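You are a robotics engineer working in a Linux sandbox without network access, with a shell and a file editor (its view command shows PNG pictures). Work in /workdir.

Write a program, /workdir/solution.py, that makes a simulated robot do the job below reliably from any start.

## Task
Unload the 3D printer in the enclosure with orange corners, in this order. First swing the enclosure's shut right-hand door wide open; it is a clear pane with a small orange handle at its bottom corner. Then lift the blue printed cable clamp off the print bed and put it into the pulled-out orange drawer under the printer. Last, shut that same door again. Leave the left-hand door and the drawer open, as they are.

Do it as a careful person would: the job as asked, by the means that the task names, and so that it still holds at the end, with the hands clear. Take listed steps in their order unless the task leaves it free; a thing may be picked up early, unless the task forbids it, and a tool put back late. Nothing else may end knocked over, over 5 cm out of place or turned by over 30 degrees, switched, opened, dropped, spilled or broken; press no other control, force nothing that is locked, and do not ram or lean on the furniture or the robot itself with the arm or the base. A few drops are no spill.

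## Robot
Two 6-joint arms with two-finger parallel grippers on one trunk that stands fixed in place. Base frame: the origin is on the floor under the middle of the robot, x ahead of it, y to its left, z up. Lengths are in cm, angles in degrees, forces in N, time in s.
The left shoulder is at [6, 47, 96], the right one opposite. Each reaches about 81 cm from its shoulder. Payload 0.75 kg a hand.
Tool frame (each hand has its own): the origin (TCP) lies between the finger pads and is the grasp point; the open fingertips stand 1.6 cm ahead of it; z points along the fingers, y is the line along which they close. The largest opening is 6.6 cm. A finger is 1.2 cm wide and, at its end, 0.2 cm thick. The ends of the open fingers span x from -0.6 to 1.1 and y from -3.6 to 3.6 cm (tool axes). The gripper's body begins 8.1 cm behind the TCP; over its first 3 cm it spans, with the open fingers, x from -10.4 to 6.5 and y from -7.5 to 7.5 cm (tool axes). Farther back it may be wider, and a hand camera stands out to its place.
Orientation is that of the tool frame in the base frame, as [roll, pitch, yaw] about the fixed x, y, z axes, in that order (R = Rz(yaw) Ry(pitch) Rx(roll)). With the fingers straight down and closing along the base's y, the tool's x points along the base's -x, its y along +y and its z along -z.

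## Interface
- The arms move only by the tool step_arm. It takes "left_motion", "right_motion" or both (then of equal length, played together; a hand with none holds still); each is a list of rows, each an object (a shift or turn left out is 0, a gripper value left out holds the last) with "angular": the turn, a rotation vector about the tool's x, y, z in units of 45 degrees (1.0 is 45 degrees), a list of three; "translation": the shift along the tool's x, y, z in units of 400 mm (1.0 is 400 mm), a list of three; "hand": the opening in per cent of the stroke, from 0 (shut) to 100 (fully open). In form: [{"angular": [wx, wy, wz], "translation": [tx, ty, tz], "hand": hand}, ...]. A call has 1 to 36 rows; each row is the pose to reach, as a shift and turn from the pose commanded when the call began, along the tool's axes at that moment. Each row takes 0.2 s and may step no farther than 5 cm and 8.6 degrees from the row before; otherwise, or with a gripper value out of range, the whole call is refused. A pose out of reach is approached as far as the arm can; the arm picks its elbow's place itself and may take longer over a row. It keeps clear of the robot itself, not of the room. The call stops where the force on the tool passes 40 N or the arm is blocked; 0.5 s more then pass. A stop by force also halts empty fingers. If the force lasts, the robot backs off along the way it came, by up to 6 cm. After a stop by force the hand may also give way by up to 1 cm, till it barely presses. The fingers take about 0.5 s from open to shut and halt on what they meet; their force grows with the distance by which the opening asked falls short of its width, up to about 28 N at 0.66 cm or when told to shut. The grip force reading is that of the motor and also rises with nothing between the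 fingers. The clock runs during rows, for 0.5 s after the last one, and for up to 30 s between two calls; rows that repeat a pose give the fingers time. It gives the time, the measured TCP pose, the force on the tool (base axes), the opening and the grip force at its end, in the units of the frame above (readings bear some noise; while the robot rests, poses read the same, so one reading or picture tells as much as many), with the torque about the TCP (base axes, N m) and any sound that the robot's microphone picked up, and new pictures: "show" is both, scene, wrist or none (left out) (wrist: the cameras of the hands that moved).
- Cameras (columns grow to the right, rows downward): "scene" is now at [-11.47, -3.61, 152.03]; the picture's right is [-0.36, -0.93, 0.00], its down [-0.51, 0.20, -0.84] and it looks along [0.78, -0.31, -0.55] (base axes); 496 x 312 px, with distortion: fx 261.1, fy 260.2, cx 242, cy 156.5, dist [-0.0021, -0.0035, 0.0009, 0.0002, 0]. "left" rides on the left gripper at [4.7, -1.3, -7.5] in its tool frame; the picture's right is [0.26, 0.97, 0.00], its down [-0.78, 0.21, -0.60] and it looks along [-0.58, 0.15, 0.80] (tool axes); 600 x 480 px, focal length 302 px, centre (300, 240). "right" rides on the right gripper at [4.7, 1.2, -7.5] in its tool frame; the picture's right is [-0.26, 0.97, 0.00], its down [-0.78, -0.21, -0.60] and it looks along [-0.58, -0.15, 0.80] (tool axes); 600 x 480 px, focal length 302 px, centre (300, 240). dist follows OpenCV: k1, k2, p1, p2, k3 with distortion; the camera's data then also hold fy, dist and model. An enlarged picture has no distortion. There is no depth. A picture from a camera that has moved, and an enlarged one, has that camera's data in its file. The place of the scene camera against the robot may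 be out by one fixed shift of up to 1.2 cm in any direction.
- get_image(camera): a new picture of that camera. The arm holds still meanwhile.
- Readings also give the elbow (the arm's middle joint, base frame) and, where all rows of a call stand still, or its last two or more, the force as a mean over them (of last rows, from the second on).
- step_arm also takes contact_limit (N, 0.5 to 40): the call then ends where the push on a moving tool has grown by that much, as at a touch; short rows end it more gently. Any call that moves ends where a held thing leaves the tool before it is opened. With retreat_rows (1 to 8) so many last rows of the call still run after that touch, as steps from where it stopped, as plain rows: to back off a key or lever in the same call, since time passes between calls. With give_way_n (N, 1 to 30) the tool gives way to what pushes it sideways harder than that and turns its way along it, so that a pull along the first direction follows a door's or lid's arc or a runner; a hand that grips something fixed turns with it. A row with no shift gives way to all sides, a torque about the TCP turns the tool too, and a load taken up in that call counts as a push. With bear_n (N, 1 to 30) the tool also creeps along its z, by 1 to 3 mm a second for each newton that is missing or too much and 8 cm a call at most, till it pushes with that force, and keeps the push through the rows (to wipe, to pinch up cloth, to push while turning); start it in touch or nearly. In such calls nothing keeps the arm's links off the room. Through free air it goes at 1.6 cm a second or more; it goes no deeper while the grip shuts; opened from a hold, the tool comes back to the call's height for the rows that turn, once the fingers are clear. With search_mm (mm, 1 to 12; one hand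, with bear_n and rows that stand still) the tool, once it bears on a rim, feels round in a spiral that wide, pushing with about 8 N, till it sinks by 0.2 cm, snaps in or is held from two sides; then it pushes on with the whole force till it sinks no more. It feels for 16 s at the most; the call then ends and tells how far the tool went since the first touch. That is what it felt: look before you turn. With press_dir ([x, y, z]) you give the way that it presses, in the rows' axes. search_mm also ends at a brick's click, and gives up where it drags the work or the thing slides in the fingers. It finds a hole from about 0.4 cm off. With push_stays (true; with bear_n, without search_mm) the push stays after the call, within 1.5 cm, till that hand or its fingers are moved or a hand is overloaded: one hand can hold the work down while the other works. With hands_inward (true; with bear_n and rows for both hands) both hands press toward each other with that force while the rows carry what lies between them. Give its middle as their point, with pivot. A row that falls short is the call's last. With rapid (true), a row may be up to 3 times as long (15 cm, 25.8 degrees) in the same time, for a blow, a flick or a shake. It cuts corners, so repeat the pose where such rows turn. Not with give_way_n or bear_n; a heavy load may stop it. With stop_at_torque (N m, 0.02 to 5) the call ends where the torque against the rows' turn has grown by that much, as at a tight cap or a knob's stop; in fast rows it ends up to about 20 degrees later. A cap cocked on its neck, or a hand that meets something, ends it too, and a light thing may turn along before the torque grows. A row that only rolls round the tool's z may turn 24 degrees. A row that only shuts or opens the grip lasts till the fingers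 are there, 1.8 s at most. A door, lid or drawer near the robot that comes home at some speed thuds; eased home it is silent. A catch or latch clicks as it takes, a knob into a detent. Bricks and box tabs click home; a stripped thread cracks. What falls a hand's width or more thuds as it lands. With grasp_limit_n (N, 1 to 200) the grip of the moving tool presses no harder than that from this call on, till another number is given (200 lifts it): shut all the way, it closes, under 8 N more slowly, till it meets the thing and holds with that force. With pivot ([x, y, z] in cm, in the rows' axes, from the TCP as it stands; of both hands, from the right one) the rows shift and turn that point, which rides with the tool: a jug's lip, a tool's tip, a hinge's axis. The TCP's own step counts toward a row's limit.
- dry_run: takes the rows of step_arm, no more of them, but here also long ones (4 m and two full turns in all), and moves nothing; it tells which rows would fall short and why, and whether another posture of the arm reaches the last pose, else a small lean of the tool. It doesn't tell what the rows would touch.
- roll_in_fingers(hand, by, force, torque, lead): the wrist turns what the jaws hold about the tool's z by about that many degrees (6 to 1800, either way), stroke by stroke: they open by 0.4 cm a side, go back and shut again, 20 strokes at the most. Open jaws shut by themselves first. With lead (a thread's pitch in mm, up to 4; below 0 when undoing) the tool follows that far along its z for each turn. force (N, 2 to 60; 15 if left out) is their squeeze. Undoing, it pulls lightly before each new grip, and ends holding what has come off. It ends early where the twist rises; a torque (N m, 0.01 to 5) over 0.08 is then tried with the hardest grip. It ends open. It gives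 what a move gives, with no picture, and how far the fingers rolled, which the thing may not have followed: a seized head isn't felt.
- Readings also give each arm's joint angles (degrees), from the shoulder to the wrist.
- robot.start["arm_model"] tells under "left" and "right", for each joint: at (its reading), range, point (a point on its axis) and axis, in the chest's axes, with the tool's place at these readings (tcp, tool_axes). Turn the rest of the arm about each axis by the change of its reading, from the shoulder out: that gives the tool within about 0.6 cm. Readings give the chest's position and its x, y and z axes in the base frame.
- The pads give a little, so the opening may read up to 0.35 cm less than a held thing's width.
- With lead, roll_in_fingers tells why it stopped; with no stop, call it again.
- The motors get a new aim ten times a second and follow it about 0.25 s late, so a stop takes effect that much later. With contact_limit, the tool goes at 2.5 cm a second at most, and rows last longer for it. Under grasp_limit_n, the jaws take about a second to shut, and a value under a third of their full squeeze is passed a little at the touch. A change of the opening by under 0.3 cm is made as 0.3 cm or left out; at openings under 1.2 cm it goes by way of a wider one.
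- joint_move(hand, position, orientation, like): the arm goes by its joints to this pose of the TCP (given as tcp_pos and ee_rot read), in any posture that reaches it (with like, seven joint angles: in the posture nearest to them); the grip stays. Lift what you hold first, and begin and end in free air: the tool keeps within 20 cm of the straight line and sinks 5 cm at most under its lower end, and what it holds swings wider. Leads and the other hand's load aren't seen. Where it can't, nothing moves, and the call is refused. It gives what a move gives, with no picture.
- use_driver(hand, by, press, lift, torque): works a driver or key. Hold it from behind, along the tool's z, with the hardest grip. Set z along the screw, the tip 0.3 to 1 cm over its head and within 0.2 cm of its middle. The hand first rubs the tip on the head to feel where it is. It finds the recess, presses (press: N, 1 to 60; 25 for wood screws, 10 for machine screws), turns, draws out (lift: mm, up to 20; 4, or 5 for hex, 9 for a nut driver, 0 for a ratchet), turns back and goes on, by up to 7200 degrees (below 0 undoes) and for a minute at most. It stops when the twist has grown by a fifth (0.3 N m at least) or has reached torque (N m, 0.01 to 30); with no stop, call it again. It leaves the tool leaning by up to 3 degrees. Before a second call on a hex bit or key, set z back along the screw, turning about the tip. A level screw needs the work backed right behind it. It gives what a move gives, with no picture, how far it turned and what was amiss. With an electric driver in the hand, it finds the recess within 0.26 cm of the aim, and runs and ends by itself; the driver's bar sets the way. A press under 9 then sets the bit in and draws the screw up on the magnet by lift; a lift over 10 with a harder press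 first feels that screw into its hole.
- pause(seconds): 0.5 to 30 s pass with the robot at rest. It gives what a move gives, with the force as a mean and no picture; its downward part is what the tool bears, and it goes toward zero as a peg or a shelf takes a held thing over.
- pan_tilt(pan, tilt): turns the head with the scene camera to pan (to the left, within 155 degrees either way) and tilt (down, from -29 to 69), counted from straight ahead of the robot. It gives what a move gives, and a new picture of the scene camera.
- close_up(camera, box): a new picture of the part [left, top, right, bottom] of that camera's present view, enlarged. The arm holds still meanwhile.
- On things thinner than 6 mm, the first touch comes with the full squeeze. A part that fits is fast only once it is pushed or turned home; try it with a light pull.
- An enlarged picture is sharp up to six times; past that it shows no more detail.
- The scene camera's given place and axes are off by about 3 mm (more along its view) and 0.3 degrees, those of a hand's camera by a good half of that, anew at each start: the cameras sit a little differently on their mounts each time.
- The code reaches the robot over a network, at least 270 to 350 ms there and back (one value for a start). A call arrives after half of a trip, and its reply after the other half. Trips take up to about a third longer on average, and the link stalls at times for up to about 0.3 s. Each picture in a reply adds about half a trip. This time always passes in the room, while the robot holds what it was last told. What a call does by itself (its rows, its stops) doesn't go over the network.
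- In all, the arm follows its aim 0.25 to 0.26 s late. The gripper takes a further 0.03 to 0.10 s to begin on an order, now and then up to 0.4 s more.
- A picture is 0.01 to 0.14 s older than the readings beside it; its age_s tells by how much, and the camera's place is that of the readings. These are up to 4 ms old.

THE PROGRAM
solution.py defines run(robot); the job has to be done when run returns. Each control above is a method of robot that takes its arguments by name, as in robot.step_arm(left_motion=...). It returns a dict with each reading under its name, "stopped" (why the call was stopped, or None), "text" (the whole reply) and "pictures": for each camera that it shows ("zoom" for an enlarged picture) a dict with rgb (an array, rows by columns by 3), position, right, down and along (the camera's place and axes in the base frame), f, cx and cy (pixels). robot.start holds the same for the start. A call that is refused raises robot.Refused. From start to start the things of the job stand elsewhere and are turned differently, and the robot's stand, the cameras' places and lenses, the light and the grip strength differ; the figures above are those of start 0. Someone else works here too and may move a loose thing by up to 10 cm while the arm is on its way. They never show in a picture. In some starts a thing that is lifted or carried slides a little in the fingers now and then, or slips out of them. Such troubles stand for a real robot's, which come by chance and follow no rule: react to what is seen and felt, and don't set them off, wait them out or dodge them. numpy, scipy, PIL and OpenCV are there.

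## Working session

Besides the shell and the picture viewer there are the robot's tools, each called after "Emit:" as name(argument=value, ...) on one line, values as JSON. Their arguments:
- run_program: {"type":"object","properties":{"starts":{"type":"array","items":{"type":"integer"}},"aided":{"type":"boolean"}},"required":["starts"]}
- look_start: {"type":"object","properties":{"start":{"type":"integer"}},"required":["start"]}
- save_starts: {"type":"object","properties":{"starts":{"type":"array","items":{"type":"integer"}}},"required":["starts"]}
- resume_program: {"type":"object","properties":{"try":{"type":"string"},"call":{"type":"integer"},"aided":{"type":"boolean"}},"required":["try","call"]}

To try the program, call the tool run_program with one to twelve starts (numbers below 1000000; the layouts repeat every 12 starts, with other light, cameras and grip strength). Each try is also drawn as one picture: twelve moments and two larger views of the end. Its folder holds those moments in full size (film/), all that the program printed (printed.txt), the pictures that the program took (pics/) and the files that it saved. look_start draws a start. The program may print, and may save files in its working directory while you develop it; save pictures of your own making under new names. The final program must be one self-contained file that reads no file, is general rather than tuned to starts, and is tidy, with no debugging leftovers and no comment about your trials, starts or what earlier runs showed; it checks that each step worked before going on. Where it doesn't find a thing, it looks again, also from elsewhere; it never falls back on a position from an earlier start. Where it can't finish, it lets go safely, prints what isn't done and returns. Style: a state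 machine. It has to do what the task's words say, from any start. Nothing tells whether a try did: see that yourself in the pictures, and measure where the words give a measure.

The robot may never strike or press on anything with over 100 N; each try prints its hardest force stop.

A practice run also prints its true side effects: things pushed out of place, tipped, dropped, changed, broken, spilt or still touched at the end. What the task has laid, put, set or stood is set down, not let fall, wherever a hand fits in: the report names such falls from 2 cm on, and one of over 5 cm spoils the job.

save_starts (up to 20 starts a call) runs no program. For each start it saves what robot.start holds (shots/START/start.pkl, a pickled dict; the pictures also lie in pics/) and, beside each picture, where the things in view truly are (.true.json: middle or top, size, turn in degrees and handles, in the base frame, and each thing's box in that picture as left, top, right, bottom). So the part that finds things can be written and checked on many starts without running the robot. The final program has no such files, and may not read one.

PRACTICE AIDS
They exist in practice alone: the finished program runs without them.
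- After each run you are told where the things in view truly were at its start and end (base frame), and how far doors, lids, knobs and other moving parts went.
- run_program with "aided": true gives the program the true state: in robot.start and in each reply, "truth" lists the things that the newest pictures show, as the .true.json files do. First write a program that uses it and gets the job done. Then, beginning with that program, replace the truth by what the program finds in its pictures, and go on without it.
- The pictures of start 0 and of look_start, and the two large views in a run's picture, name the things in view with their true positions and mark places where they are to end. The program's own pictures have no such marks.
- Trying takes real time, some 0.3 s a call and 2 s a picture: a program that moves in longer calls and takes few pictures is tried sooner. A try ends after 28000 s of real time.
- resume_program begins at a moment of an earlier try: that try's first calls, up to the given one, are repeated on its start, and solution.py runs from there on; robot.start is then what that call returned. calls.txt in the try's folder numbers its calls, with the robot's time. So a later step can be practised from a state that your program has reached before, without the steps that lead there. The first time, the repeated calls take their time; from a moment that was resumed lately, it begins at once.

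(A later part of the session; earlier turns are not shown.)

```bash
cd /workdir/dev; cat p3.py
```

```text
# ------------------------------------------------------------------------------------ planning

class Setback(Exception):
    """A step has not worked."""


def travel(a, b):
    """Roughly how far the hand moves between two postures."""
    return np.linalg.norm((b - a) * JOINT_LEVERS, axis=-1)


def densify(path, step=1.0):
    """The same joint path, with a posture at least every so many cm of travel."""
    pieces = [np.linspace(a, b, int(travel(a, b) / step) + 2)[1:] for a, b in zip(path, path[1:])]
    return np.concatenate([[path[0]], *pieces])


class Router:
    """Finds a joint path through free air by growing a random tree from each end."""

    def __init__(self, arm, start, goal, opening, margin):
        self.arm, self.opening, self.margin = arm, opening, margin
        self.ends = np.array([start, goal])
        self.end_gaps = arm.clearance(self.ends, opening)
        self.random = np.random.default_rng(0)

    def free_part(self, a, b):
        """The postures from a toward b up to the first tight one, and whether b is reached."""
        q = densify([a, b], 1.5)
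        near_ends = self.end_gaps - 0.2 + 0.12 * travel(q[:, None], self.ends)
        free = self.arm.clearance(q, self.opening) >= np.minimum(self.margin, near_ends.min(1))
        return (q, True) if free.all() else (q[:free.argmin()], False)

    def grow(self, tree, target):
        nearest = travel(np.array([branch[-1] for branch in tree]), target).argmin()
        part, whole = self.free_part(tree[nearest][-1], target)
        for posture in [*part[5:-1:5], *part[-1:]] if whole or len(part) > 1 else []:
            tree.append([*tree[nearest], posture])
        return whole

    def search(self, rounds=400):
        if self.free_part(*self.ends)[1]:
            return list(self.ends)
        trees = [[[end]] for end in self.ends]
        for count in range(rounds):
            spread = vec(30, 40, 40, 40, 40, 40) * min(0.3 + count / 100, 1.5)
            target = self.random.uniform(np.maximum(self.ends.min(0) - spread, self.arm.low),
                                         np.minimum(self.ends.max(0) + spread, self.arm.high))
            grown, other = trees[count % 2], trees[1 - count % 2]
            self.grow(grown, target)
            if self.grow(other, grown[-1][-1]):
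                return self.shorten(trees[0][-1] + trees[1][-1][-2::-1])
        return None

    def shorten(self, path):
        for _ in range(60):
            steps = np.sort(self.random.uniform(0, len(path) - 1, 2))
            i, j = steps.astype(int)
            a, b = (path[k] + (path[k + 1] - path[k]) * (s - k) for k, s in zip((i, j), steps))
            if i < j and self.free_part(a, b)[1]:
                path = [*path[:i + 1], a, b, *path[j + 1:]]
        return path


def route(arm, start, goal, opening):
    """A joint path between two postures that keeps as well clear of things as it can."""
    for margin in (3.2, 2.2, 1.4):
        path = Router(arm, start, goal, opening, margin).search()
        if path is not None:
            return path
    raise Setback("there is no free way for the arm")


def smoothness(q):
    """A penalty for paths (along the first axis) on which a joint has to whirl."""
    jump = np.abs(np.diff(q, axis=0)).max((0, -1))
    return np.nan_to_num(np.maximum(jump - 15, 0) / 10, nan=np.inf)


class Hold:
    """A way of working the door.

    Its settings are the hand's slant to the door, its dip, its roll and its height.
    """

    def __init__(self, point, facing, contact, opening, retreat, slants, dips, rolls, heights):
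        self.point, self.facing, self.contact = point, facing, contact
        self.opening, self.retreat = opening, retreat
        first, last, *rest = grid(slants, slants, dips, rolls, heights)
        self.choices = np.array([[first, *rest], [last, *rest]]).transpose(2, 0, 1)

    def pose(self, angle, setting, away=0.0):
        """The tool's pose with the door at this angle; away is 1 where it stands off."""
        slant, dip, roll, height = np.moveaxis(setting, -1, 0)
        rot, door = aim(angle + self.facing + slant, dip, roll), turn(2, angle)
        point = self.point + np.multiply.outer(height, vec(0, 0, 1))
        point = point + np.multiply.outer(away, self.retreat)
        return apply(door, point) - apply(rot, self.contact), rot

    def angle(self, tcp, rot):
        """The door's angle when the tool works it from this pose."""
        x, y, _ = tcp + rot @ self.contact
        return np.degrees(np.arctan2(-x, y) - np.arctan2(-self.point[0], self.point[1]))


PINCH = Hold(vec(-2.0, 20.9, 0), 0, vec(0.25, 0, 0.7), 3.2, vec(-4.5, 0, 1.0),
             range(-30, 31, 10), (14, 18, 22), (-90, 90), (0.74,))
CAGE = Hold(vec(0, 20.4, 0), -90, vec(0, 0, 0), FULL_OPENING, vec(0, 6.0, 0),
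            range(-45, 46, 9), (5, 15, 27, 40), (0, 180), (6, 10, 15))
PUSH = Hold(vec(-0.1, 19.0, 0), 0, vec(0.25, 0, FINGERTIP), 0.0, vec(-4.0, 0, 0),
            range(-45, 46, 15), (15, 27, 40), (-90, 0, 90), (4, 8))


class Swing:
    """The best settings of a hold for turning the door from one angle to another."""

    def __init__(self, arm, hold, start, end):
        self.arm, self.hold, self.start, self.end = arm, hold, start, end
        count = int(abs(end - start) / 10) + 2
        share = np.r_[0, np.linspace(0, 1, count), 1][:, None]
        away = np.r_[1, np.zeros(count), 1][:, None]
        angles = start + (end - start) * share
        first, last = hold.choices.transpose(1, 0, 2)
        q = arm.solve(*hold.pose(angles, first + (last - first) * share[..., None], away))
        scores = -smoothness(q) - 0.008 * (np.abs(first[:, 0]) + np.abs(last[:, 0]))
        if hold is PINCH:
            scores -= 0.02 * np.abs(last - first)[:, 0]
        usable = np.isfinite(scores)
        gaps = arm.clearance(q[:, usable], hold.opening, angles, working=True).min(0)
        bend = q[:, usable, 4].min(0)
        scores[usable] += np.minimum(gaps, 2.5) + np.minimum(bend - 30, 0) / 20
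        self.score, self.settings = scores.max(), hold.choices[scores.argmax()]

    def pose(self, angle, away=0.0):
        share = np.clip((angle - self.start) / (self.end - self.start), 0, 1)
        first, last = self.settings
        return self.hold.pose(angle, first + np.multiply.outer(share, last - first), away)


def best_swing(arms, hold, start, end):
    swing = max((Swing(arm, hold, start, end) for arm in arms), key=lambda choice: choice.score)
    if swing.score < -1.5:
        raise Setback("no arm can follow the door")
    return swing


CLAMP_BALLS = np.array([(x, 0, 0.9, 1.3) for x in (-2.3, -0.8, 0.8, 2.3)])
CLAMP_HALF_LENGTH = 3.47
GRASP_POINT = vec(-2.2, 0, 0)   # the clamp is taken by the ribbed end that is nearer to the hand
RELEASE_OPENING = 3.6
UP = vec(0, 0, 1)


def clamp_balls(pose):
    """Balls round the clamp at each of these poses."""
    centres = pose[..., None, :3] + CLAMP_BALLS[:, :3] @ turn(2, -pose[..., 3])
    return np.concatenate([centres, 0 * centres[..., :1] + CLAMP_BALLS[:, 3:]], -1)


def clamp_hold(pose, skew, dip):
    """The tool's pose with its fingertips beside the clamp's end, just off what it stands on."""
    rot = aim(pose[..., 3] + skew, dip)
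    tcp = pose[..., :3] + apply(turn(2, pose[..., 3]), GRASP_POINT) - apply(rot, vec(0.3, 0, 0.8))
    tcp -= 0.7 * np.sin(np.radians(skew))[..., None] * rot[..., 1]
    tcp[..., 2] = pose[..., 2] + 0.25 - FINGERTIP * rot[..., 2, 2] + 1.1 * np.abs(rot[..., 2, 0])
    return tcp, rot


def stretch_penalty(q):
    return np.nan_to_num(np.maximum(40 - q[..., 2], 0) / 25 + np.maximum(30 - q[..., 4], 0) / 20)


class Grasp:
    """An arm's best way to take the clamp. Askew, the closing fingers turn it into line."""

    def __init__(self, arm, clamp):
        flip, skew, dip = grid((0, 180), range(-48, 49, 4), range(20, 81, 2))
        tcp, rot = clamp_hold(clamp + np.outer(flip, vec(0, 0, 0, 1)), skew, dip)
        q = arm.solve(np.array([tcp, self.above(tcp, rot)]), rot)
        gaps = arm.clearance(q, 5.5, working=True).min(0)
        scores = (np.minimum(gaps, 1.8) - np.abs(skew) / 35 - np.abs(dip - 56) / 40
                  - stretch_penalty(q[0]))
        scores[gaps < 0.3] = -np.inf
        best = scores.argmax()
        self.arm, self.score, self.gap = arm, scores[best], gaps[best]
        self.flip, self.skew, self.dip = flip[best], skew[best], dip[best]
        self.opening = min(5.0 + abs(self.skew) / 15, FULL_OPENING)

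    @staticmethod
    def above(tcp, rot):
        return tcp - 2.5 * rot[..., 2] + 3.0 * UP

    def pose(self, clamp, away=0.0):
        """The tool's pose with the clamp at this pose; away is 1 where it stands off."""
        tcp, rot = clamp_hold(clamp + vec(0, 0, 0, self.flip), self.skew, self.dip)
        return tcp + away * (self.above(tcp, rot) - tcp), rot

    def load(self):
        """Balls round the clamp once it is held, in the tool's frame."""
        tcp, rot = clamp_hold(np.zeros(4), 0.0, self.dip)
        return np.c_[(CLAMP_BALLS[:, :3] - tcp) @ rot, CLAMP_BALLS[:, 3]]


class Rake:
    """An arm's best way to draw the clamp along the bed, with shut fingertips on one of its ends.

    The clamp trails the fingers, so it comes closer and turns to point at the arm.
    """

    def __init__(self, arm, clamp):
        end, heading, dip, roll = grid((-2.4, 2.4), range(-70, 71, 5), range(10, 51, 2),
                                       (-30, -15, 0, 15, 30))
        self.arm, self.end, self.rot = arm, end, aim(heading, dip, roll)
        homeward = (arm.room.from_base(arm.shoulder) - clamp[:3]) * vec(1, 1, 0)
        goal = clamp[:3] + 8.5 * homeward / np.linalg.norm(homeward)
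        self.goal = np.clip(goal, (7, 10, BED_Z), (26, 29, BED_Z))
        way = [self.pose(clamp, 0, 2.5), self.pose(clamp, 0), self.pose(clamp, 1)]
        q = np.array([arm.solve(*pose) for pose in way])
        gaps = arm.clearance(q, 0.0, working=True).min(0)
        scores = np.minimum(gaps, 1.8) - np.abs(roll) / 60 - stretch_penalty(q[0]) + dip / 60
        scores[gaps < 0.3] = -np.inf
        best = scores.argmax()
        self.score, self.end, self.rot = scores[best], end[best], self.rot[best]
        self.info = gaps[best], heading[best], dip[best], roll[best], q[0, best, 2]

    def pose(self, clamp, drawn, lift=0.0):
        """The tool's pose at this share of the stroke."""
        start = clamp[:3] + np.multiply.outer(self.end, turn(2, clamp[3])[:, 0])
        tip = start + np.multiply.outer(drawn, self.goal - start) + (1.4 + lift) * UP
        return tip - apply(self.rot, vec(1.1, 0, FINGERTIP)), self.rot


class Placement:
    """The best free spot in the drawer for the clamp, once it is held by this grasp.

    Where the hand has to be steeper there, the clamp's free end lands first and it tips level.
    """

    def __init__(self, grasp):
        arm, room, held_dip = grasp.arm, grasp.arm.room, grasp.dip
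        x, y, yaw = grid(np.arange(room.drawer_front + 2, -1.5, 0.75),
                         np.arange(DRAWER_Y[0] + 2, DRAWER_Y[1] - 1.9, 0.75), range(-120, 121, 8))
        spots = np.c_[x, y, 0 * x + DRAWER_FLOOR_Z, yaw]
        centres = clamp_balls(spots)[..., :3]
        tall = room.drawer_contents[room.drawer_contents[:, 3] > 0.6]
        gap = np.minimum(box_distance(centres, room.drawer_walls()), ball_distance(centres, tall))
        gap = np.minimum(gap, 0.5 - centres[..., 0]).min(1) - 1.3
        unevenness = 0.3 * np.clip(room.drawer_front + 4 - centres[..., 0].min(1), 0, 1)
        for ball in room.drawer_contents:
            overlap = np.clip(2.0 - ball_distance(centres, ball[None]).min(1), 0, 1)
            unevenness = np.maximum(unevenness, overlap * (ball[2] + ball[3] - DRAWER_FLOOR_Z))
        merit = 1.5 * np.minimum(gap, 1.2) - unevenness
        spot, dip = grid(np.flatnonzero(gap > 0.3), range(28, 81, 4))
        spots, merit = spots[spot.astype(int)], merit[spot.astype(int)]
        self.spot, self.dip, self.tilt = spots, dip, np.maximum(dip - held_dip, 0)
        way = [self.pose(0), self.pose(0, 3), self.pose(0, 6.5), self.pose(1), self.pose(1, 6.5)]
        q = np.array([arm.solve(*pose) for pose in way])
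        scores = merit - np.abs(dip - held_dip) / 30 - stretch_penalty(q).max(0)
        scores[np.isnan(q).any((0, 2))] = -np.inf
        gaps = np.full(len(scores), np.inf)
        for postures in q:
            alive = np.isfinite(scores) & (gaps > 0.3)
            gaps[alive] = np.minimum(
                gaps[alive], arm.clearance(postures[alive], RELEASE_OPENING, working=True))
        scores = np.where(gaps > 0.3, scores + 1.5 * np.minimum(gaps, 1.5), -np.inf)
        if not np.isfinite(scores).any():
            raise Setback("the hand cannot get to a free spot in the drawer")
        best = scores.argmax()
        self.gap, self.score = gaps[best], scores[best]
        self.spot, self.dip, self.tilt = spots[best], dip[best], self.tilt[best]

    def pose(self, tilted, lift=0.0):
        """The tool's pose with the clamp at this share of its tilt, about its free end."""
        tcp, rot = clamp_hold(self.spot, 0 * self.dip, self.dip)
        lever = GRASP_POINT + vec(-CLAMP_HALF_LENGTH, 0, 0.9)
        swing = turn(1, tilted * self.tilt) @ lever - lever
        return tcp + apply(turn(2, self.spot[..., 3]), swing) + (lift + 0.15) * UP, rot


def viewpoints(arm, target, height):
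    """Postures in front of the enclosure that show a point to the hand's camera, the best first."""
    x, y, heading, dip = grid((-14, -11, -8), range(8, 36, 4), range(-60, 61, 10), (30, 45, 60, 75))
    tcp, rot = np.c_[x, y, 0 * x + height], aim(heading, dip)
    q = arm.solve(tcp, rot)
    line = apply(rot.transpose(0, 2, 1), target - tcp) - CAMERA_BALL[:3] * vec(1, 0, 1)
    astray = np.degrees(np.arccos(line @ vec(-0.34, 0, 0.94) / np.linalg.norm(line, axis=1)))
    gaps = arm.clearance(q, FULL_OPENING)
    scores = np.minimum(gaps, 3.5) - astray / 20 - np.abs(heading) / 60 - np.abs(q[:, 3]) / 90
    return [q[k] for k in np.argsort(-np.nan_to_num(scores, nan=-np.inf))[:24:8] if gaps[k] > 1.5]


def folded_posture(arm):
    """A posture that is out of the way of the door, of the other arm and of the head's view."""
    waist, shoulder, roll = grid(range(-60, 61, 10), (-55, -45, -35), (-90, -45, 0, 45, 90))
    q = np.c_[waist, shoulder, 70 - shoulder, 0 * roll, 0 * roll + 100, roll]
    gaps = np.min([arm.clearance(q, FULL_OPENING, door) for door in range(0, 131, 10)], axis=0)
    return q[(np.minimum(gaps, 3.5) - 0.01 * np.abs(waist) - 0.002 * np.abs(roll)
              - 0.005 * np.abs(shoulder + 45)).argmax()]
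```

```bash
cd /workdir/dev; cat p4.py p5.py
```

```text
# -------------------------------------------------------------------------------------- moving

STIFFNESS = vec(1.7, 2.4, 3.0, 0.85, 0.85, 0.85)    # N m for a degree that a joint is held back
FRICTION_LEADS = np.array([(-0.15, -0.5, -0.65, -0.3, -0.3, -0.3),     # going down
                           (0.15, 0.5, 0.3, 0.3, 0.3, 0.3)])           # going up


class Stopped(Setback):
    """A move was ended by the robot."""


class Arm(ArmModel):
    """A real arm: it allows for its joints' friction and for the error of their readings."""

    def __init__(self, robot, hand, room):
        model = robot.start["arm_model"][hand]
        super().__init__(room, np.add(robot.start["chest position"], model["point"][1]),
                         np.delete(model["range"], 2, axis=0))
        self.robot, self.hand = robot, hand
        self.mount = np.zeros(6)        # shift and turn of the hand's camera on its mount
        self.sightings = []
        self.rising = np.ones(6, int)   # which way each joint last turned
        self.sag = 1.7                  # the shoulder's extra lead for lifting the stretched arm
        self.trim = np.zeros(3)         # what the commands need on top of the joints' leads
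        self.opening = FULL_OPENING
        self.clicks = 0                 # how many have been heard during its moves
        self.note(robot.start)
        self.command = forward(self.reading)

    def note(self, reply):
        self.reply = reply
        self.clicks += "click" in reply["text"]
        self.width = reply[f"{self.hand}_grip_width"]
        self.force = np.array(reply[f"{self.hand}_wrist_force"])
        rot = Rotation.from_euler("xyz", reply[f"{self.hand}_ee_rot"], degrees=True).as_matrix()
        self.reading = inverse(np.array(reply[f"{self.hand}_tcp_pos"]) - self.shoulder, rot)

    @property
    def q(self):
        return self.reading + self.offsets

    @staticmethod
    def stretch(q):
        elbow, wrist, _ = links(q)
        return max((elbow + 1.2 * wrist) @ turn(2, q[0])[:, 0] / 80, 0)

    def lead(self, q, push):
        """How far the joints' commands have to be ahead: for their friction, or for a push."""
        leads = FRICTION_LEADS.copy()
        leads[0, 1] -= self.sag * self.stretch(q)
        if push is None:
            return leads[self.rising, range(6)]
        levers = (self.pose(q + 0.01 * np.eye(6))[0] - self.pose(q)[0]) / np.radians(0.01) / 100
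        return leads.mean(0) + levers @ push / STIFFNESS

    def send(self, poses):
        """Play commanded poses as rows."""
        rows = [self.command]
        for tcp, rot in poses:
            start, axes = rows[-1]
            twist = rotvec(axes.T @ rot)
            parts = int(max(np.linalg.norm(tcp - start) / 4.5, np.linalg.norm(twist) / 7.5)) + 1
            rows += [(start + share * (tcp - start), axes @ from_rotvec(share * twist))
                     for share in np.linspace(0, 1, parts + 1)[1:]]
        rows = rows[1:]
        while rows:
            origin, axes = self.command
            part = list(itertools.takewhile(
                lambda row: np.linalg.norm(rotvec(axes.T @ row[1])) < 150, rows[:36]))
            motion = [{"translation": ((tcp - origin) @ axes / 40).tolist(),
                       "angular": (rotvec(axes.T @ rot) / 45).tolist(),
                       "hand": 100 * self.opening / FULL_OPENING} for tcp, rot in part]
            self.note(self.robot.step_arm(**{f"{self.hand}_motion": motion}))
            if self.reply["stopped"]:
                self.halt(self.reply["stopped"])
            if "out of reach" in self.reply["text"]:
                self.shyness += 0.4
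                self.halt("has come to the end of its reach")
            self.command, rows = part[-1], rows[len(part):]

    def halt(self, reason):
        """Begin afresh from where the arm has come to a stand."""
        self.command = forward(self.reading + self.lead(self.q, np.zeros(3)))
        self.trim = np.zeros(3)
        raise Stopped(f"the {self.hand} arm {reason}")

    def drive(self, path, pace, touching=False, push=None):
        """Go along a joint path, by pace cm a row (a number or a function of the postures)."""
        paces = np.broadcast_to(pace(path) if callable(pace) else pace, len(path))
        times = np.r_[0, np.cumsum(travel(path[:-1], path[1:]) / paces[1:] + 1e-9)]
        rows = np.linspace(0, times[-1], int(times[-1]) + 2)[1:]
        poses, extreme, was_rising = [], path[0], self.rising[1]
        for q in np.array([np.interp(rows, times, joint) for joint in path.T]).T:
            back = (extreme - q) * (2 * self.rising - 1)
            reverses = back > 0.12 / JOINT_LEVERS
            extreme = np.where(reverses | (back < 0), q, extreme)
            self.rising = self.rising ^ reverses
            tcp, rot = forward(extreme - self.offsets + self.lead(q, push))
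            poses.append((tcp + self.trim, rot))
        self.send(poses + poses[-1:])
        if self.miss(path[-1]) > 4 and push is None:
            self.halt("has not got where it was sent")
        if not touching:
            self.learn(extreme, self.rising[1] != was_rising and travel(path[0], path[-1]) < 12)

    def learn(self, goal, shoulder_reversed):
        """Let the commands make up for what the arm has just missed its goal by."""
        miss = forward(goal - self.offsets)[0] - forward(self.reading)[0]
        if shoulder_reversed and self.stretch(goal) > 0.3:
            lever = np.cross(turn(2, goal[0])[:, 1], forward(goal)[0]) * np.radians(1)
            short = miss @ lever / (lever @ lever)
            change = short * (2 * self.rising[1] - 1) / self.stretch(goal)
            self.sag = np.clip(self.sag + 0.7 * change, 0.5, 3.0)
            miss = miss if self.rising[1] else miss - 0.7 * short * lever
        self.trim = np.clip(self.trim + miss, -1.8, 1.8)

    def follow(self, path, pace, touching=False, push=None):
        """Drive along a path, and go on after the stops that mean nothing.

        A stretched arm's friction alone can pass for a push, and a pane that has brushed both
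        open fingers for a thing that was held.
        """
        path = densify(path, 0.25)
        while True:
            try:
                return self.drive(path, pace, touching, push)
            except Stopped as stop:
                done = travel(self.q, path).argmin()
                if "left the tool" in str(stop):
                    harmless = self.opening > 0
                else:
                    harmless = "force" in str(stop) and not touching and self.q[2] < 60
                if not harmless or done < 2:
                    raise
                path = np.array([self.q, *path[min(done + 1, len(path) - 1):]])

    def miss(self, goal):
        (p0, p1), (r0, r1) = forward([self.q, goal])
        return np.linalg.norm(p1 - p0) + 0.05 * np.linalg.norm(rotvec(r0.T @ r1))

    def reach(self, tcp, rot):
        """Joint angles for tool poses, which may fall a trifle short of those too far off."""
        wrist = tcp - HAND * rot[..., 2] - self.room.from_base(self.shoulder)
        span = np.linalg.norm(wrist, axis=-1, keepdims=True)
        q = self.solve(tcp - wrist / span * np.clip(span - LONGEST_SPAN, 0, 0.8), rot)
        if np.isnan(q).any():
            raise Setback(f"a pose is out of the {self.hand} arm's reach")
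        return q

    def go(self, goal):
        """Go to a posture through free air, slowly where it is tight."""
        def pace(q):
            return np.clip(1.5 * self.clearance(q, self.opening), 1.5, 5.0)
        self.follow(route(self, self.q, goal, self.opening), pace)

    def glide(self, tcp, rot, pace=1.0, within=0.25, touching=False):
        """Take the tool straight to a pose nearby; in free air, make up for what it misses by."""
        start, axes = self.pose(self.q)
        share = np.linspace(0, 1, 6)[1:, None]
        path = self.reach(start + share * (tcp - start),
                          axes @ from_rotvec(share * rotvec(axes.T @ rot)))
        self.follow([self.q, *path], pace, touching)
        for _ in range(3):
            if not touching and self.miss(path[-1]) > within:
                self.follow([self.q, path[-1]], 0.7)

    def bear(self, posture, force):
        """Push along the enclosure's x, with the force turned a little toward the arm's own line.

        Straight across that line, the friction of shoulder and elbow would lock the arm.
        """
        heading = np.clip(0.55 * (self.q[0] - self.room.site[3]), -28, 28)
        with contextlib.suppress(Stopped):
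            self.follow([self.q, posture], 0.5, True, force * turn(2, heading)[:, 0])

    def grip(self, opening):
        if opening != self.opening:
            self.opening = opening
            self.send([self.command] * 3)

    def holds(self, widths):
        return self.opening == 0 and widths[0] < self.width < widths[1]

    def body(self):
        centres, radii = self.balls(self.q[None], FULL_OPENING)
        return np.c_[centres[0], radii]

    def look(self):
        self.picture = self.robot.get_image(camera=self.hand)["pictures"][self.hand]
        return self.view()

    def view(self):
        """The picture that the hand has just taken, placed where its camera is believed to be."""
        tcp, rot = forward(self.reading)
        view = View(self.picture).moved(rot.T, -rot.T @ (tcp + self.shoulder))
        self.camera = view.eye, view.axes
        view.eye, view.axes = self.mounted(self.mount)
        view.covers = [finger.moved(np.eye(3), vec(0, side * self.width / 2, 0))
                       for finger, side in zip(FINGERS, (-1, 1))]
        return view.moved(*self.pose(self.q)[::-1])

    def mounted(self, mount):
        eye, axes = self.camera
        return eye + axes @ mount[:3], axes @ from_rotvec(mount[3:])


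class Calibration:
    """Joint offsets, camera mounts and the enclosure's site, from what the hands have seen."""

    SITE_SPREAD = vec(0.8, 0.8, 0.5, 0.7)
    ARM_SPREAD = vec(0.5, 0.5, 0.5, 2.5, 2.5, 2.5, 0.17, 0.17, 0.3, 0.2, 0.2, 0.2)
    POSE_NOISE = vec(0.12, 0.12, 0.12, 0.25, 0.25, 0.25)

    def __init__(self, room, arms):
        self.room, self.arms, self.first_site = room, arms, room.site.copy()
        self.values = np.zeros(4 + 12 * len(arms))
        self.spread = np.r_[self.SITE_SPREAD, np.tile(self.ARM_SPREAD, len(arms))]

    def add(self, arm, view, fit):
        """Take in a fit of the landmarks to a hand's picture, unless it belies all the others."""
        cost = np.sum(self.misses(self.values) ** 2) / 2
        seen = view.moved(*fit.inverse())
        noise = np.linalg.inv(fit.information) + np.diag(self.POSE_NOISE ** 2)
        arm.sightings.append((arm.reading, seen.eye, seen.axes, fit.pivot,
                              np.linalg.inv(np.linalg.cholesky(noise))))
        result = least_squares(self.misses, self.values, x_scale=self.spread)
        credible = result.cost < cost + 25
        if credible:
            self.values = result.x
        else:
            arm.sightings.pop()
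        self.misses(self.values)
        return credible

    def misses(self, values):
        self.room.site = self.first_site + values[:4]
        misses = [values / self.spread]
        for arm, own in zip(self.arms, values[4:].reshape(-1, 12)):
            arm.offsets, arm.mount = own[:6], own[6:]
            if arm.sightings:
                readings, eyes, axes, pivots, weights = map(np.array, zip(*arm.sightings))
                tcp, rot = arm.pose(readings + arm.offsets)
                eye, view_axes = arm.mounted(arm.mount)
                error = rot @ view_axes @ axes.transpose(0, 2, 1)
                shift = tcp + rot @ eye + apply(error, pivots - eyes) - pivots
                miss = apply(weights, np.c_[shift, rotvec(error)])
                miss[-1] *= 2
                misses.append(miss.ravel())
        return np.concatenate(misses)


class Head:
    """The scene camera, with its own idea of where the enclosure stands."""

    def __init__(self, robot):
        self.robot = robot
        self.picture = robot.start["pictures"]["scene"]
        self.rot, self.shift = np.eye(3), np.zeros(3)

    def turn_to(self, pan, tilt):
        self.picture = self.robot.pan_tilt(pan=float(pan), tilt=float(tilt))["pictures"]["scene"]

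    def face(self, point):
        x, y, z = (point - self.shift) @ self.rot - self.picture["position"]
        self.turn_to(np.degrees(np.arctan2(y, x)), np.degrees(np.arctan2(-z, np.hypot(x, y))))

    def whole_view(self):
        return View(self.picture).moved(self.rot, self.shift)

    def close_view(self, points):
        view = self.whole_view()
        pixels = np.clip(view.project(points), 0, view.size - 1)
        box = [*np.floor(pixels.min(0)), *np.ceil(pixels.max(0))]
        reply = self.robot.close_up(camera="scene", box=[int(edge) for edge in box])
        return View(reply["pictures"]["zoom"]).moved(self.rot, self.shift)

    def find_enclosure(self, pan):
        """Whether the enclosure shows with the head at this pan (None: as it stands)."""
        if pan is not None:
            self.turn_to(pan, 35)
        site = search_enclosure(View(self.picture))
        self.rot = turn(2, -site[3])
        self.shift = -self.rot @ site[:3]
        return self.align(self.whole_view(), 30)

    def align(self, view, least_support):
        fit = Fit(view, LANDMARKS, vec(0, 20, 0), (1.5, 1.5, 1, 0.3, 0.3, 3), search=False)
        if fit.support < least_support or fit.share < 0.45:
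            return False
        rot, shift = fit.inverse()
        self.rot, self.shift = rot @ self.rot, rot @ self.shift + shift
        return True

    def site(self):
        middle = vec(0, 20, 0)
        yaw = -rotvec(self.rot)[2]
        return vec(*((middle - self.shift) @ self.rot - turn(2, yaw) @ middle), yaw)


# ---------------------------------------------------------------------------------- the station

DOOR_SWEEP = apply(turn(2, np.arange(0, 131, 10)), vec(0, 23, 1))
DRAWER_REGION = corners(-17, 3, 3, 22, -10, -5)
CLAMP_REGION = np.r_[corners(1, 30, 0, 44, 0, 8), DRAWER_REGION]


class Station:
    """The robot at the enclosure: it measures the room and has one arm at work at a time."""

    def __init__(self, robot):
        self.head = Head(robot)
        if not any(self.head.find_enclosure(pan) for pan in (None, 0, -35, 35)):
            raise Setback("the enclosure is not in sight")
        self.room = Room(self.head.site())
        self.arms = [Arm(robot, hand, self.room) for hand in ("left", "right")]
        self.arm = self.arms[0]     # the one at work
        self.sighted = False        # whether its last picture showed the landmarks
        self.head.face(vec(-8, 16, 4))
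        self.measure_left_door()
        self.homes = {}
        for arm, other in (self.arms, self.arms[::-1]):
            arm.other_arm = other.body()
            self.homes[arm] = folded_posture(arm)
            self.rest(arm)
            other.other_arm = arm.body()
        if not self.head.align(self.head.close_view(corners(-3, 3, -4, 48, -10, 6)), 100):
            raise Setback("the enclosure's front is hidden")
        self.room.site = self.head.site()
        self.calibration = Calibration(self.room, self.arms)
        self.measure_left_door()
        self.measure_drawer()
        self.measure_door()

    def rest(self, arm):
        """Fold an arm up; tells whether it had to move."""
        away = travel(arm.q, self.homes[arm]) > 6
        if away:
            arm.go(self.homes[arm])
        return away

    def employ(self, arm):
        """Set an arm to work. At first its hand is shown the printer, to calibrate it."""
        if arm is not self.arm:
            self.rest(self.arm)
        self.arm = arm
        for posture in [] if arm.sightings else viewpoints(arm, vec(3, 18, 2.5), 10):
            arm.go(posture)
            self.sight()
            if arm.sightings:
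                break
        if not arm.sightings:
            raise Setback(f"the {arm.hand} hand's camera does not make out the enclosure")
        return arm

    def scenery(self):
        return LANDMARKS + drawer_at(self.room.drawer_front)

    def sight(self):
        """Look with the working hand, and correct its calibration by the landmarks that it sees."""
        arm, door = self.arm, door_at(self.room.door)
        fixed, loose = (self.scenery(), door) if self.room.door else (self.scenery() + door, [])
        view, tcp = arm.look(), arm.pose(arm.q)[0]
        fit = Fit(view, fixed, tcp, np.repeat((0.6, 1.5), 3), loose, search=False)
        if fit.share < (0.45 if arm.sightings else 0.8):
            fit = max(fit, Fit(view, fixed, tcp, np.repeat((1.2, 4.0), 3), loose),
                      key=lambda choice: choice.support)
        self.sighted = (fit.support >= 40 and fit.share >= 0.5
                        and self.calibration.add(arm, view, fit))
        return arm.view()

    def views(self, region):
        """Ever more thorough looks at a region: by the head, with the arm out of the way, by hand."""
        yield self.head.close_view(region)
        self.rest(self.arm)
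        yield self.head.close_view(region)
        for arm in self.arms:
            for height in (18, 6):
                for posture in viewpoints(arm, region.mean(0), height)[:1]:
                    self.employ(arm).go(posture)
                    yield self.sight()

    def find_setting(self, name, region, model, settings, scenery):
        for view in self.views(region):
            setting = best_setting(view, model, settings, scenery)
            if setting is not None:
                return setting, view
        raise Setback(f"{name} is not to be seen")

    def measure_left_door(self):
        view = self.head.close_view(corners(-22, 0, 36, 58, 0, 2))
        angle = best_setting(view, left_door_at, np.arange(60, 131, 0.7), LANDMARKS)
        if angle is not None:
            self.room.left_door = angle

    def measure_drawer(self):
        self.room.drawer_front, view = self.find_setting(
            "the pulled-out drawer", DRAWER_REGION, drawer_at, np.arange(-17, -6, 0.15), LANDMARKS)
        self.room.drawer_contents = drawer_contents(view, self.room.drawer_front)

    def measure_door(self):
        angle, view = self.find_setting(
            "the door", DOOR_SWEEP, door_at, np.arange(-2, 133, 0.7), self.scenery())
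        angle = refine_door(view, angle, self.scenery())
        self.room.door = angle if angle > SHUT_WITHIN else 0.0

    def find_clamp(self):
        """The clamp's pose, wherever it lies."""
        for view in self.views(CLAMP_REGION):
            for foot in clamp_sightings(view, self.room):
                if not view.covers:
                    view = self.head.close_view(foot + corners(-5, 5, -5, 5, 0, 2))
                pose = clamp_pose(view, foot)
                if clamp_overlap(view, pose) > 0.4:
                    return pose
        raise Setback("the clamp is not to be seen")
```

```bash
cd /workdir/dev; cat p1.py
```

```text
"""Unload the 3D printer: open the right door, put the clamp into the drawer, shut the door.

Lengths are in cm and angles in degrees. All planning is done in the enclosure's frame: its
origin is at the foot of the right door's hinge, x points into the enclosure, y to the left, z up.
"""
import collections
import contextlib
import copy
import enum
import itertools

import cv2
import numpy as np
from scipy.ndimage import map_coordinates
from scipy.optimize import least_squares
from scipy.spatial import ConvexHull
from scipy.spatial.distance import cdist
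from scipy.spatial.transform import Rotation


# ------------------------------------------------------------------------------------ geometry

def vec(*values):
    return np.array(values, float)


def turn(axis, degrees):
    """Rotation matrices about the x (0), y (1) or z (2) axis."""
    angle = np.radians(np.asarray(degrees, float))
    i, j = (axis + 1) % 3, (axis + 2) % 3
    rot = np.zeros(angle.shape + (3, 3))
    rot[..., axis, axis] = 1
    rot[..., i, i] = rot[..., j, j] = np.cos(angle)
    rot[..., j, i] = np.sin(angle)
    rot[..., i, j] = -np.sin(angle)
    return rot


def apply(rot, v):
    return (rot @ np.asarray(v, float)[..., None])[..., 0]


def rotvec(rot):
    return Rotation.from_matrix(rot).as_rotvec(degrees=True)


def from_rotvec(v):
    return Rotation.from_rotvec(v, degrees=True).as_matrix()


def aim(heading, dip, roll=0.0):
    """Tool axes with the fingers along this heading, dipped below the level and rolled."""
    return turn(2, heading) @ turn(1, 90 + np.asarray(dip, float)) @ turn(2, roll)


def grid(*axes):
    """One flat array per axis, which together hold every combination."""
    return np.array(list(itertools.product(*axes)), float).T


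def corners(x0, x1, y0, y1, z0, z1):
    return grid((x0, x1), (y0, y1), (z0, z1)).T


def beads(start, end, count):
    return np.linspace(start, end, count, axis=-2)


# ------------------------------------------------------------------------ the room and the arms

TABLE_HEIGHT = 93.0
BED_Z = 6.5
DRAWER_FLOOR_Z = -9.9
DRAWER_Y = (4.0, 20.6)
DOOR_WIDTH = 21.8
LEFT_HINGE = vec(0, 44.2, 0)

FIXED_BOXES = (
    (0.5, 55.6, -5.5, 49.7, -5.0, 0.0),         # table top
    (0.5, 55.6, -5.5, 49.7, 43.2, 62.0),        # roof and what stands on it
    (0.5, 5.7, -5.5, 0.0, -93.0, 43.2),         # right post
    (0.5, 5.7, 44.2, 49.7, -93.0, 43.2),        # left post
    (-1.0, 0.5, 45.7, 49.0, 3.0, 11.0),         # power button
    (5.0, 55.6, -5.0, -2.0, 0.0, 43.2),         # right pane
    (5.0, 55.6, 46.2, 49.2, 0.0, 43.2),         # left pane
    (1.6, 6.0, 5.3, 32.2, 0.0, 3.5),            # printer's panel, with its keys and dial
    (2.4, 6.0, 5.3, 32.2, 0.0, 5.1),
    (4.7, 30.0, 5.3, 32.2, 0.0, BED_Z),         # print bed and its tab
    (2.6, 5.0, 21.5, 29.5, 6.2, BED_Z),
    (22.5, 31.0, 8.5, 15.0, 26.5, 43.0),        # print head
    (27.0, 37.0, -2.0, 44.0, 27.5, 43.0),       # gantry
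    (28.5, 39.0, 0.0, 7.5, 0.0, 43.0),          # right column
    (28.5, 39.0, 31.5, 44.0, 0.0, 43.0),        # left column
    (-1.8, 1.0, 21.8, 38.5, -10.2, -5.4),       # shut drawer
    (4.0, 60.0, -84.0, -27.5, -93.0, 62.0),     # the black enclosure and the room its door takes
    (-6.0, 4.0, -34.0, -30.6, 3.5, 57.0),
    (-17.4, -6.0, -32.0, -28.9, 3.5, 57.0))
DOOR_BOXES = np.array([(-0.3, 0.3, -0.5, DOOR_WIDTH, 0.3, 43.2),        # pane
                       (-2.9, 0.3, 18.6, DOOR_WIDTH, 0.3, 1.7)])        # handle
TRUNK_BOXES = ((-20.0, 18.5, -62.0, 62.0, 0.0, 84.0), (-24.0, -7.0, -9.0, 9.0, 84.0, 160.0))
ARM_FOOT = (-12.0, 9.7, -9.4, 9.4, -96.0, -5.2)      # seen from the shoulder

UPPER_ARM, FOREARM, HAND = vec(5.955, 0, 30), 30.0, 19.97
LONGEST_SPAN = 60.2                                 # from the shoulder to the wrist
JOINT_LEVERS = vec(1.1, 1.1, 0.8, 0.3, 0.35, 0.2)   # how far a degree moves the hand
FULL_OPENING = 6.6
FINGERTIP = 1.6
FINGER_BALLS = np.array([  # x, y beyond the pad, z, radius
    (0.25, 0.1, 1.2, 0.5), (0.2, 0.4, -0.2, 0.8), (0.1, 0.8, -2.0, 1.2), (0.0, 1.4, -4.2, 1.7),
    (0.0, 2.1, -6.5, 2.1)])
HAND_BALLS = np.array(  # the rail, the bracket, the wrist
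    [(0, y, -8.6, r) for y, r in ((-5.6, 2.4), (-2.8, 2.8), (0, 3.0), (2.8, 2.8), (5.6, 2.4))]
    + [(-8.2, 0, -10.6, 2.9), (-4.8, 0, -12.0, 2.3), (0, 0, -13.0, 3.0), (0, 0, -16.5, 3.2)])
CAMERA_BALL = vec(5.3, 1.35, -8.3, 1.4)
FOREARM_RADII = vec(3.6, 3.4, 3.3, 3.3, 3.3, 3.5, 3.8, 4.2, 4.6, 5.0, 5.3)
UPPER_ARM_RADII = np.full(8, 5.3)
NO_BALLS = np.zeros((0, 4))


def box_distance(points, boxes):
    """Signed distance of each point from the nearest of the axis-aligned boxes."""
    boxes = np.asarray(boxes, np.float32).reshape(-1, 3, 2)
    points = np.moveaxis(points, -1, 0).astype(np.float32, order="C")
    best = np.full(points.shape[1:], np.inf, np.float32)
    for box in boxes:
        x, y, z = (np.maximum(low - p, p - high) for (low, high), p in zip(box, points))
        outside = np.sqrt(np.maximum(x, 0) ** 2 + np.maximum(y, 0) ** 2 + np.maximum(z, 0) ** 2)
        best = np.minimum(best, outside + np.minimum(np.maximum(np.maximum(x, y), z), 0))
    return best


def ball_distance(points, balls):
    """Signed distance of each point from the nearest of the balls (x, y, z, radius)."""
    if not len(balls) or not points.size:
        return np.full(points.shape[:-1], np.inf)
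    apart = cdist(points.reshape(-1, 3), balls[:, :3]) - balls[:, 3]
    return apart.min(1).reshape(points.shape[:-1])


class Room:
    """What is known of the enclosure and of the things in it."""

    def __init__(self, site):
        self.site = np.array(site, float)   # the enclosure's x, y, z and yaw in the base frame
        self.door = 0.0
        self.left_door = 100.0
        self.drawer_front = -13.0
        self.drawer_contents = NO_BALLS
        self.clamp_balls = NO_BALLS

    def from_base(self, points):
        return (points - self.site[:3]) @ turn(2, self.site[3])

    def to_base(self, points):
        return points @ turn(2, self.site[3]).T + self.site[:3]

    def drawer_walls(self):
        front, (right, left) = self.drawer_front, DRAWER_Y
        return [(x0, x1, y0, y1, -10.3, -5.5) for x0, x1, y0, y1 in (
            (front, front + 0.3, right, left), (front, 1, right, right + 0.3),
            (front, 1, left - 0.3, left))]

    def distance(self, points):
        """Distance from everything but the right door and the clamp."""
        floor = (self.drawer_front - 2, 1, *DRAWER_Y, -10.3, DRAWER_FLOOR_Z)
        mirrored = ((points - LEFT_HINGE) * vec(1, -1, 1)) @ turn(2, self.left_door)
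        return np.min([box_distance(points, [*FIXED_BOXES, *self.drawer_walls(), floor]),
                       box_distance(mirrored, DOOR_BOXES) - 0.3,
                       ball_distance(points, self.drawer_contents)], axis=0)

    def shelter(self, points):
        """How far points lie inside the space low over the table and the drawer."""
        return -box_distance(points, [(0.0, 50, -2, 46, -5, 17),
                                      (self.drawer_front + 1, 8, 4.0, 20.6, -15, 17)])


def links(q):
    """Elbow and wrist, seen from the shoulder, and the tool's axes at joint angles q."""
    upper = turn(2, q[..., 0]) @ turn(1, q[..., 1])
    fore = upper @ turn(1, q[..., 2])
    elbow = upper @ UPPER_ARM
    tool = fore @ turn(2, q[..., 3]) @ turn(1, q[..., 4]) @ turn(2, q[..., 5])
    return elbow, elbow + FOREARM * fore[..., 2], tool


def forward(q):
    """The TCP, seen from the shoulder, and the tool's axes at joint angles q."""
    _, wrist, rot = links(np.asarray(q, float))
    return wrist + HAND * rot[..., 2], rot


def inverse(tcp, rot):
    """Joint angles for tool poses that are given from the shoulder."""
    w = tcp - HAND * rot[..., 2]
    upper, kink = np.linalg.norm(UPPER_ARM), np.arctan2(UPPER_ARM[0], UPPER_ARM[2])
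    cosine = ((w ** 2).sum(-1) - upper ** 2 - FOREARM ** 2) / (2 * upper * FOREARM)
    bend = np.arccos(np.clip(cosine, -1, 1))
    lift = (np.arctan2(np.hypot(w[..., 0], w[..., 1]), w[..., 2])
            - np.arctan2(FOREARM * np.sin(bend), upper + FOREARM * np.cos(bend)))
    waist = np.arctan2(w[..., 1], w[..., 0])
    m = turn(1, -np.degrees(lift + bend)) @ turn(2, -np.degrees(waist)) @ rot
    return np.degrees(np.stack([
        waist, lift - kink, bend + kink, np.arctan2(m[..., 1, 2], m[..., 0, 2]),
        np.arccos(np.clip(m[..., 2, 2], -1, 1)), np.arctan2(m[..., 2, 1], -m[..., 2, 0])], -1))


class ArmModel:
    """An arm's poses and clearances in the enclosure's frame, in true joint angles."""

    def __init__(self, room, shoulder, limits):
        self.room, self.shoulder = room, shoulder
        self.low, self.high = limits[:, 0] + 8, limits[:, 1] - 8
        self.low[0], self.high[0] = -105, 105
        self.low[4] = 14            # the wrist stays bent one way, off its singular posture
        self.low[2] = 22            # the elbow is never quite straight
        self.offsets = np.zeros(6)  # true joint angles less their readings
        self.shyness = 0.5          # how far it stays from where the robot stops it to spare itself
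        self.load = NO_BALLS        # what the hand holds, in the tool's frame
        self.other_arm = NO_BALLS   # the idle arm, in the base frame

    def pose(self, q):
        tcp, rot = forward(q)
        return self.room.from_base(self.shoulder + tcp), turn(2, -self.room.site[3]) @ rot

    def solve(self, tcp, rot):
        """Joint angles for tool poses; NaN where a pose is out of reach."""
        q = inverse(self.room.to_base(tcp) - self.shoulder, turn(2, self.room.site[3]) @ rot)
        return np.where(((q < self.low) | (q > self.high)).any(-1, keepdims=True), np.nan, q)

    def balls(self, q, opening):
        """Balls round the fingers, the load, the hand, the forearm and the upper arm, in order.

        Gives their centres in the base frame, and their radii.
        """
        elbow, wrist, rot = links(q)
        finger = FINGER_BALLS + vec(0, opening / 2, 0, 0)
        camera = CAMERA_BALL * vec(1, -np.sign(self.shoulder[1]), 1, 1)
        tool = np.r_[finger, finger * vec(1, -1, 1, 1), self.load, HAND_BALLS, [camera]]
        centres = np.concatenate([
            wrist[:, None] + (tool[:, :3] + vec(0, 0, HAND)) @ rot.transpose(0, 2, 1),
            beads(wrist, elbow, len(FOREARM_RADII)),
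            beads(elbow * 7 / 8, elbow * 0, len(UPPER_ARM_RADII))], 1)
        return centres + self.shoulder, np.r_[tool[:, 3], FOREARM_RADII, UPPER_ARM_RADII]

    def clearance(self, q, opening, door=None, working=False):
        """Least gap to the surroundings for each posture; -inf for one that is out of reach.

        The fingers of a working hand are meant to be at the door or the clamp, and may come
        closer to other things than the rest of the arm.
        """
        shape = q.shape[:-1]
        door = np.broadcast_to(self.room.door if door is None else door, shape).ravel()
        q = q.reshape(-1, 6)
        result = np.full(len(q), -np.inf)
        valid = ~np.isnan(q[:, 0])
        centres, radii = self.balls(q[valid], opening)
        points = self.room.from_base(centres)
        gap = np.minimum(self.room.distance(points), ball_distance(centres, self.other_arm) - 2)
        work_gap = np.minimum(box_distance(points @ turn(2, door[valid]), DOOR_BOXES),
                              ball_distance(points, self.room.clamp_balls))
        fingers = 2 * len(FINGER_BALLS)
        if working:
            work_gap[:, :fingers] = np.inf
            gap[:, :fingers] += np.tile(vec(1.5, 1.3, 1.2, 0.8, 0.4), 2)
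            gap[:, fingers:fingers + len(self.load)] = np.inf
        elif len(self.load):    # what is carried stays where it could be taken up again if it fell
            middle = points[:, fingers:fingers + len(self.load)].mean(1)
            gap[:, 0] = np.minimum(gap[:, 0], self.room.shelter(middle) + 2)
        result[valid] = np.minimum((np.minimum(gap, work_gap) - radii).min(1),
                                   2 * (self.own_gap(q[valid], opening) - self.shyness))
        return result.reshape(shape)

    def own_gap(self, q, opening):
        """Least gap to the robot itself, as it reckons it, or to the wrist's singular place."""
        centres, radii = self.balls(q - self.offsets, opening)
        count = len(radii) - len(FOREARM_RADII) - len(UPPER_ARM_RADII)
        tool, upper = centres[:, :count], centres[:, -len(UPPER_ARM_RADII):]
        squares = ((tool ** 2).sum(-1)[..., None] + (upper ** 2).sum(-1)[:, None]
                   - 2 * tool @ upper.transpose(0, 2, 1))
        own = np.minimum(np.sqrt(np.abs(squares.min(-1))) - 6.0,
                         box_distance(tool - self.shoulder, ARM_FOOT))
        outward = ((centres[:, count] - self.shoulder) * turn(2, q[:, 0])[..., 0]).sum(-1)
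        return np.min([(own - radii[:count]).min(1), (outward - 5) / 2,
                       (box_distance(centres, TRUNK_BOXES) - radii).min(1)], axis=0)
```

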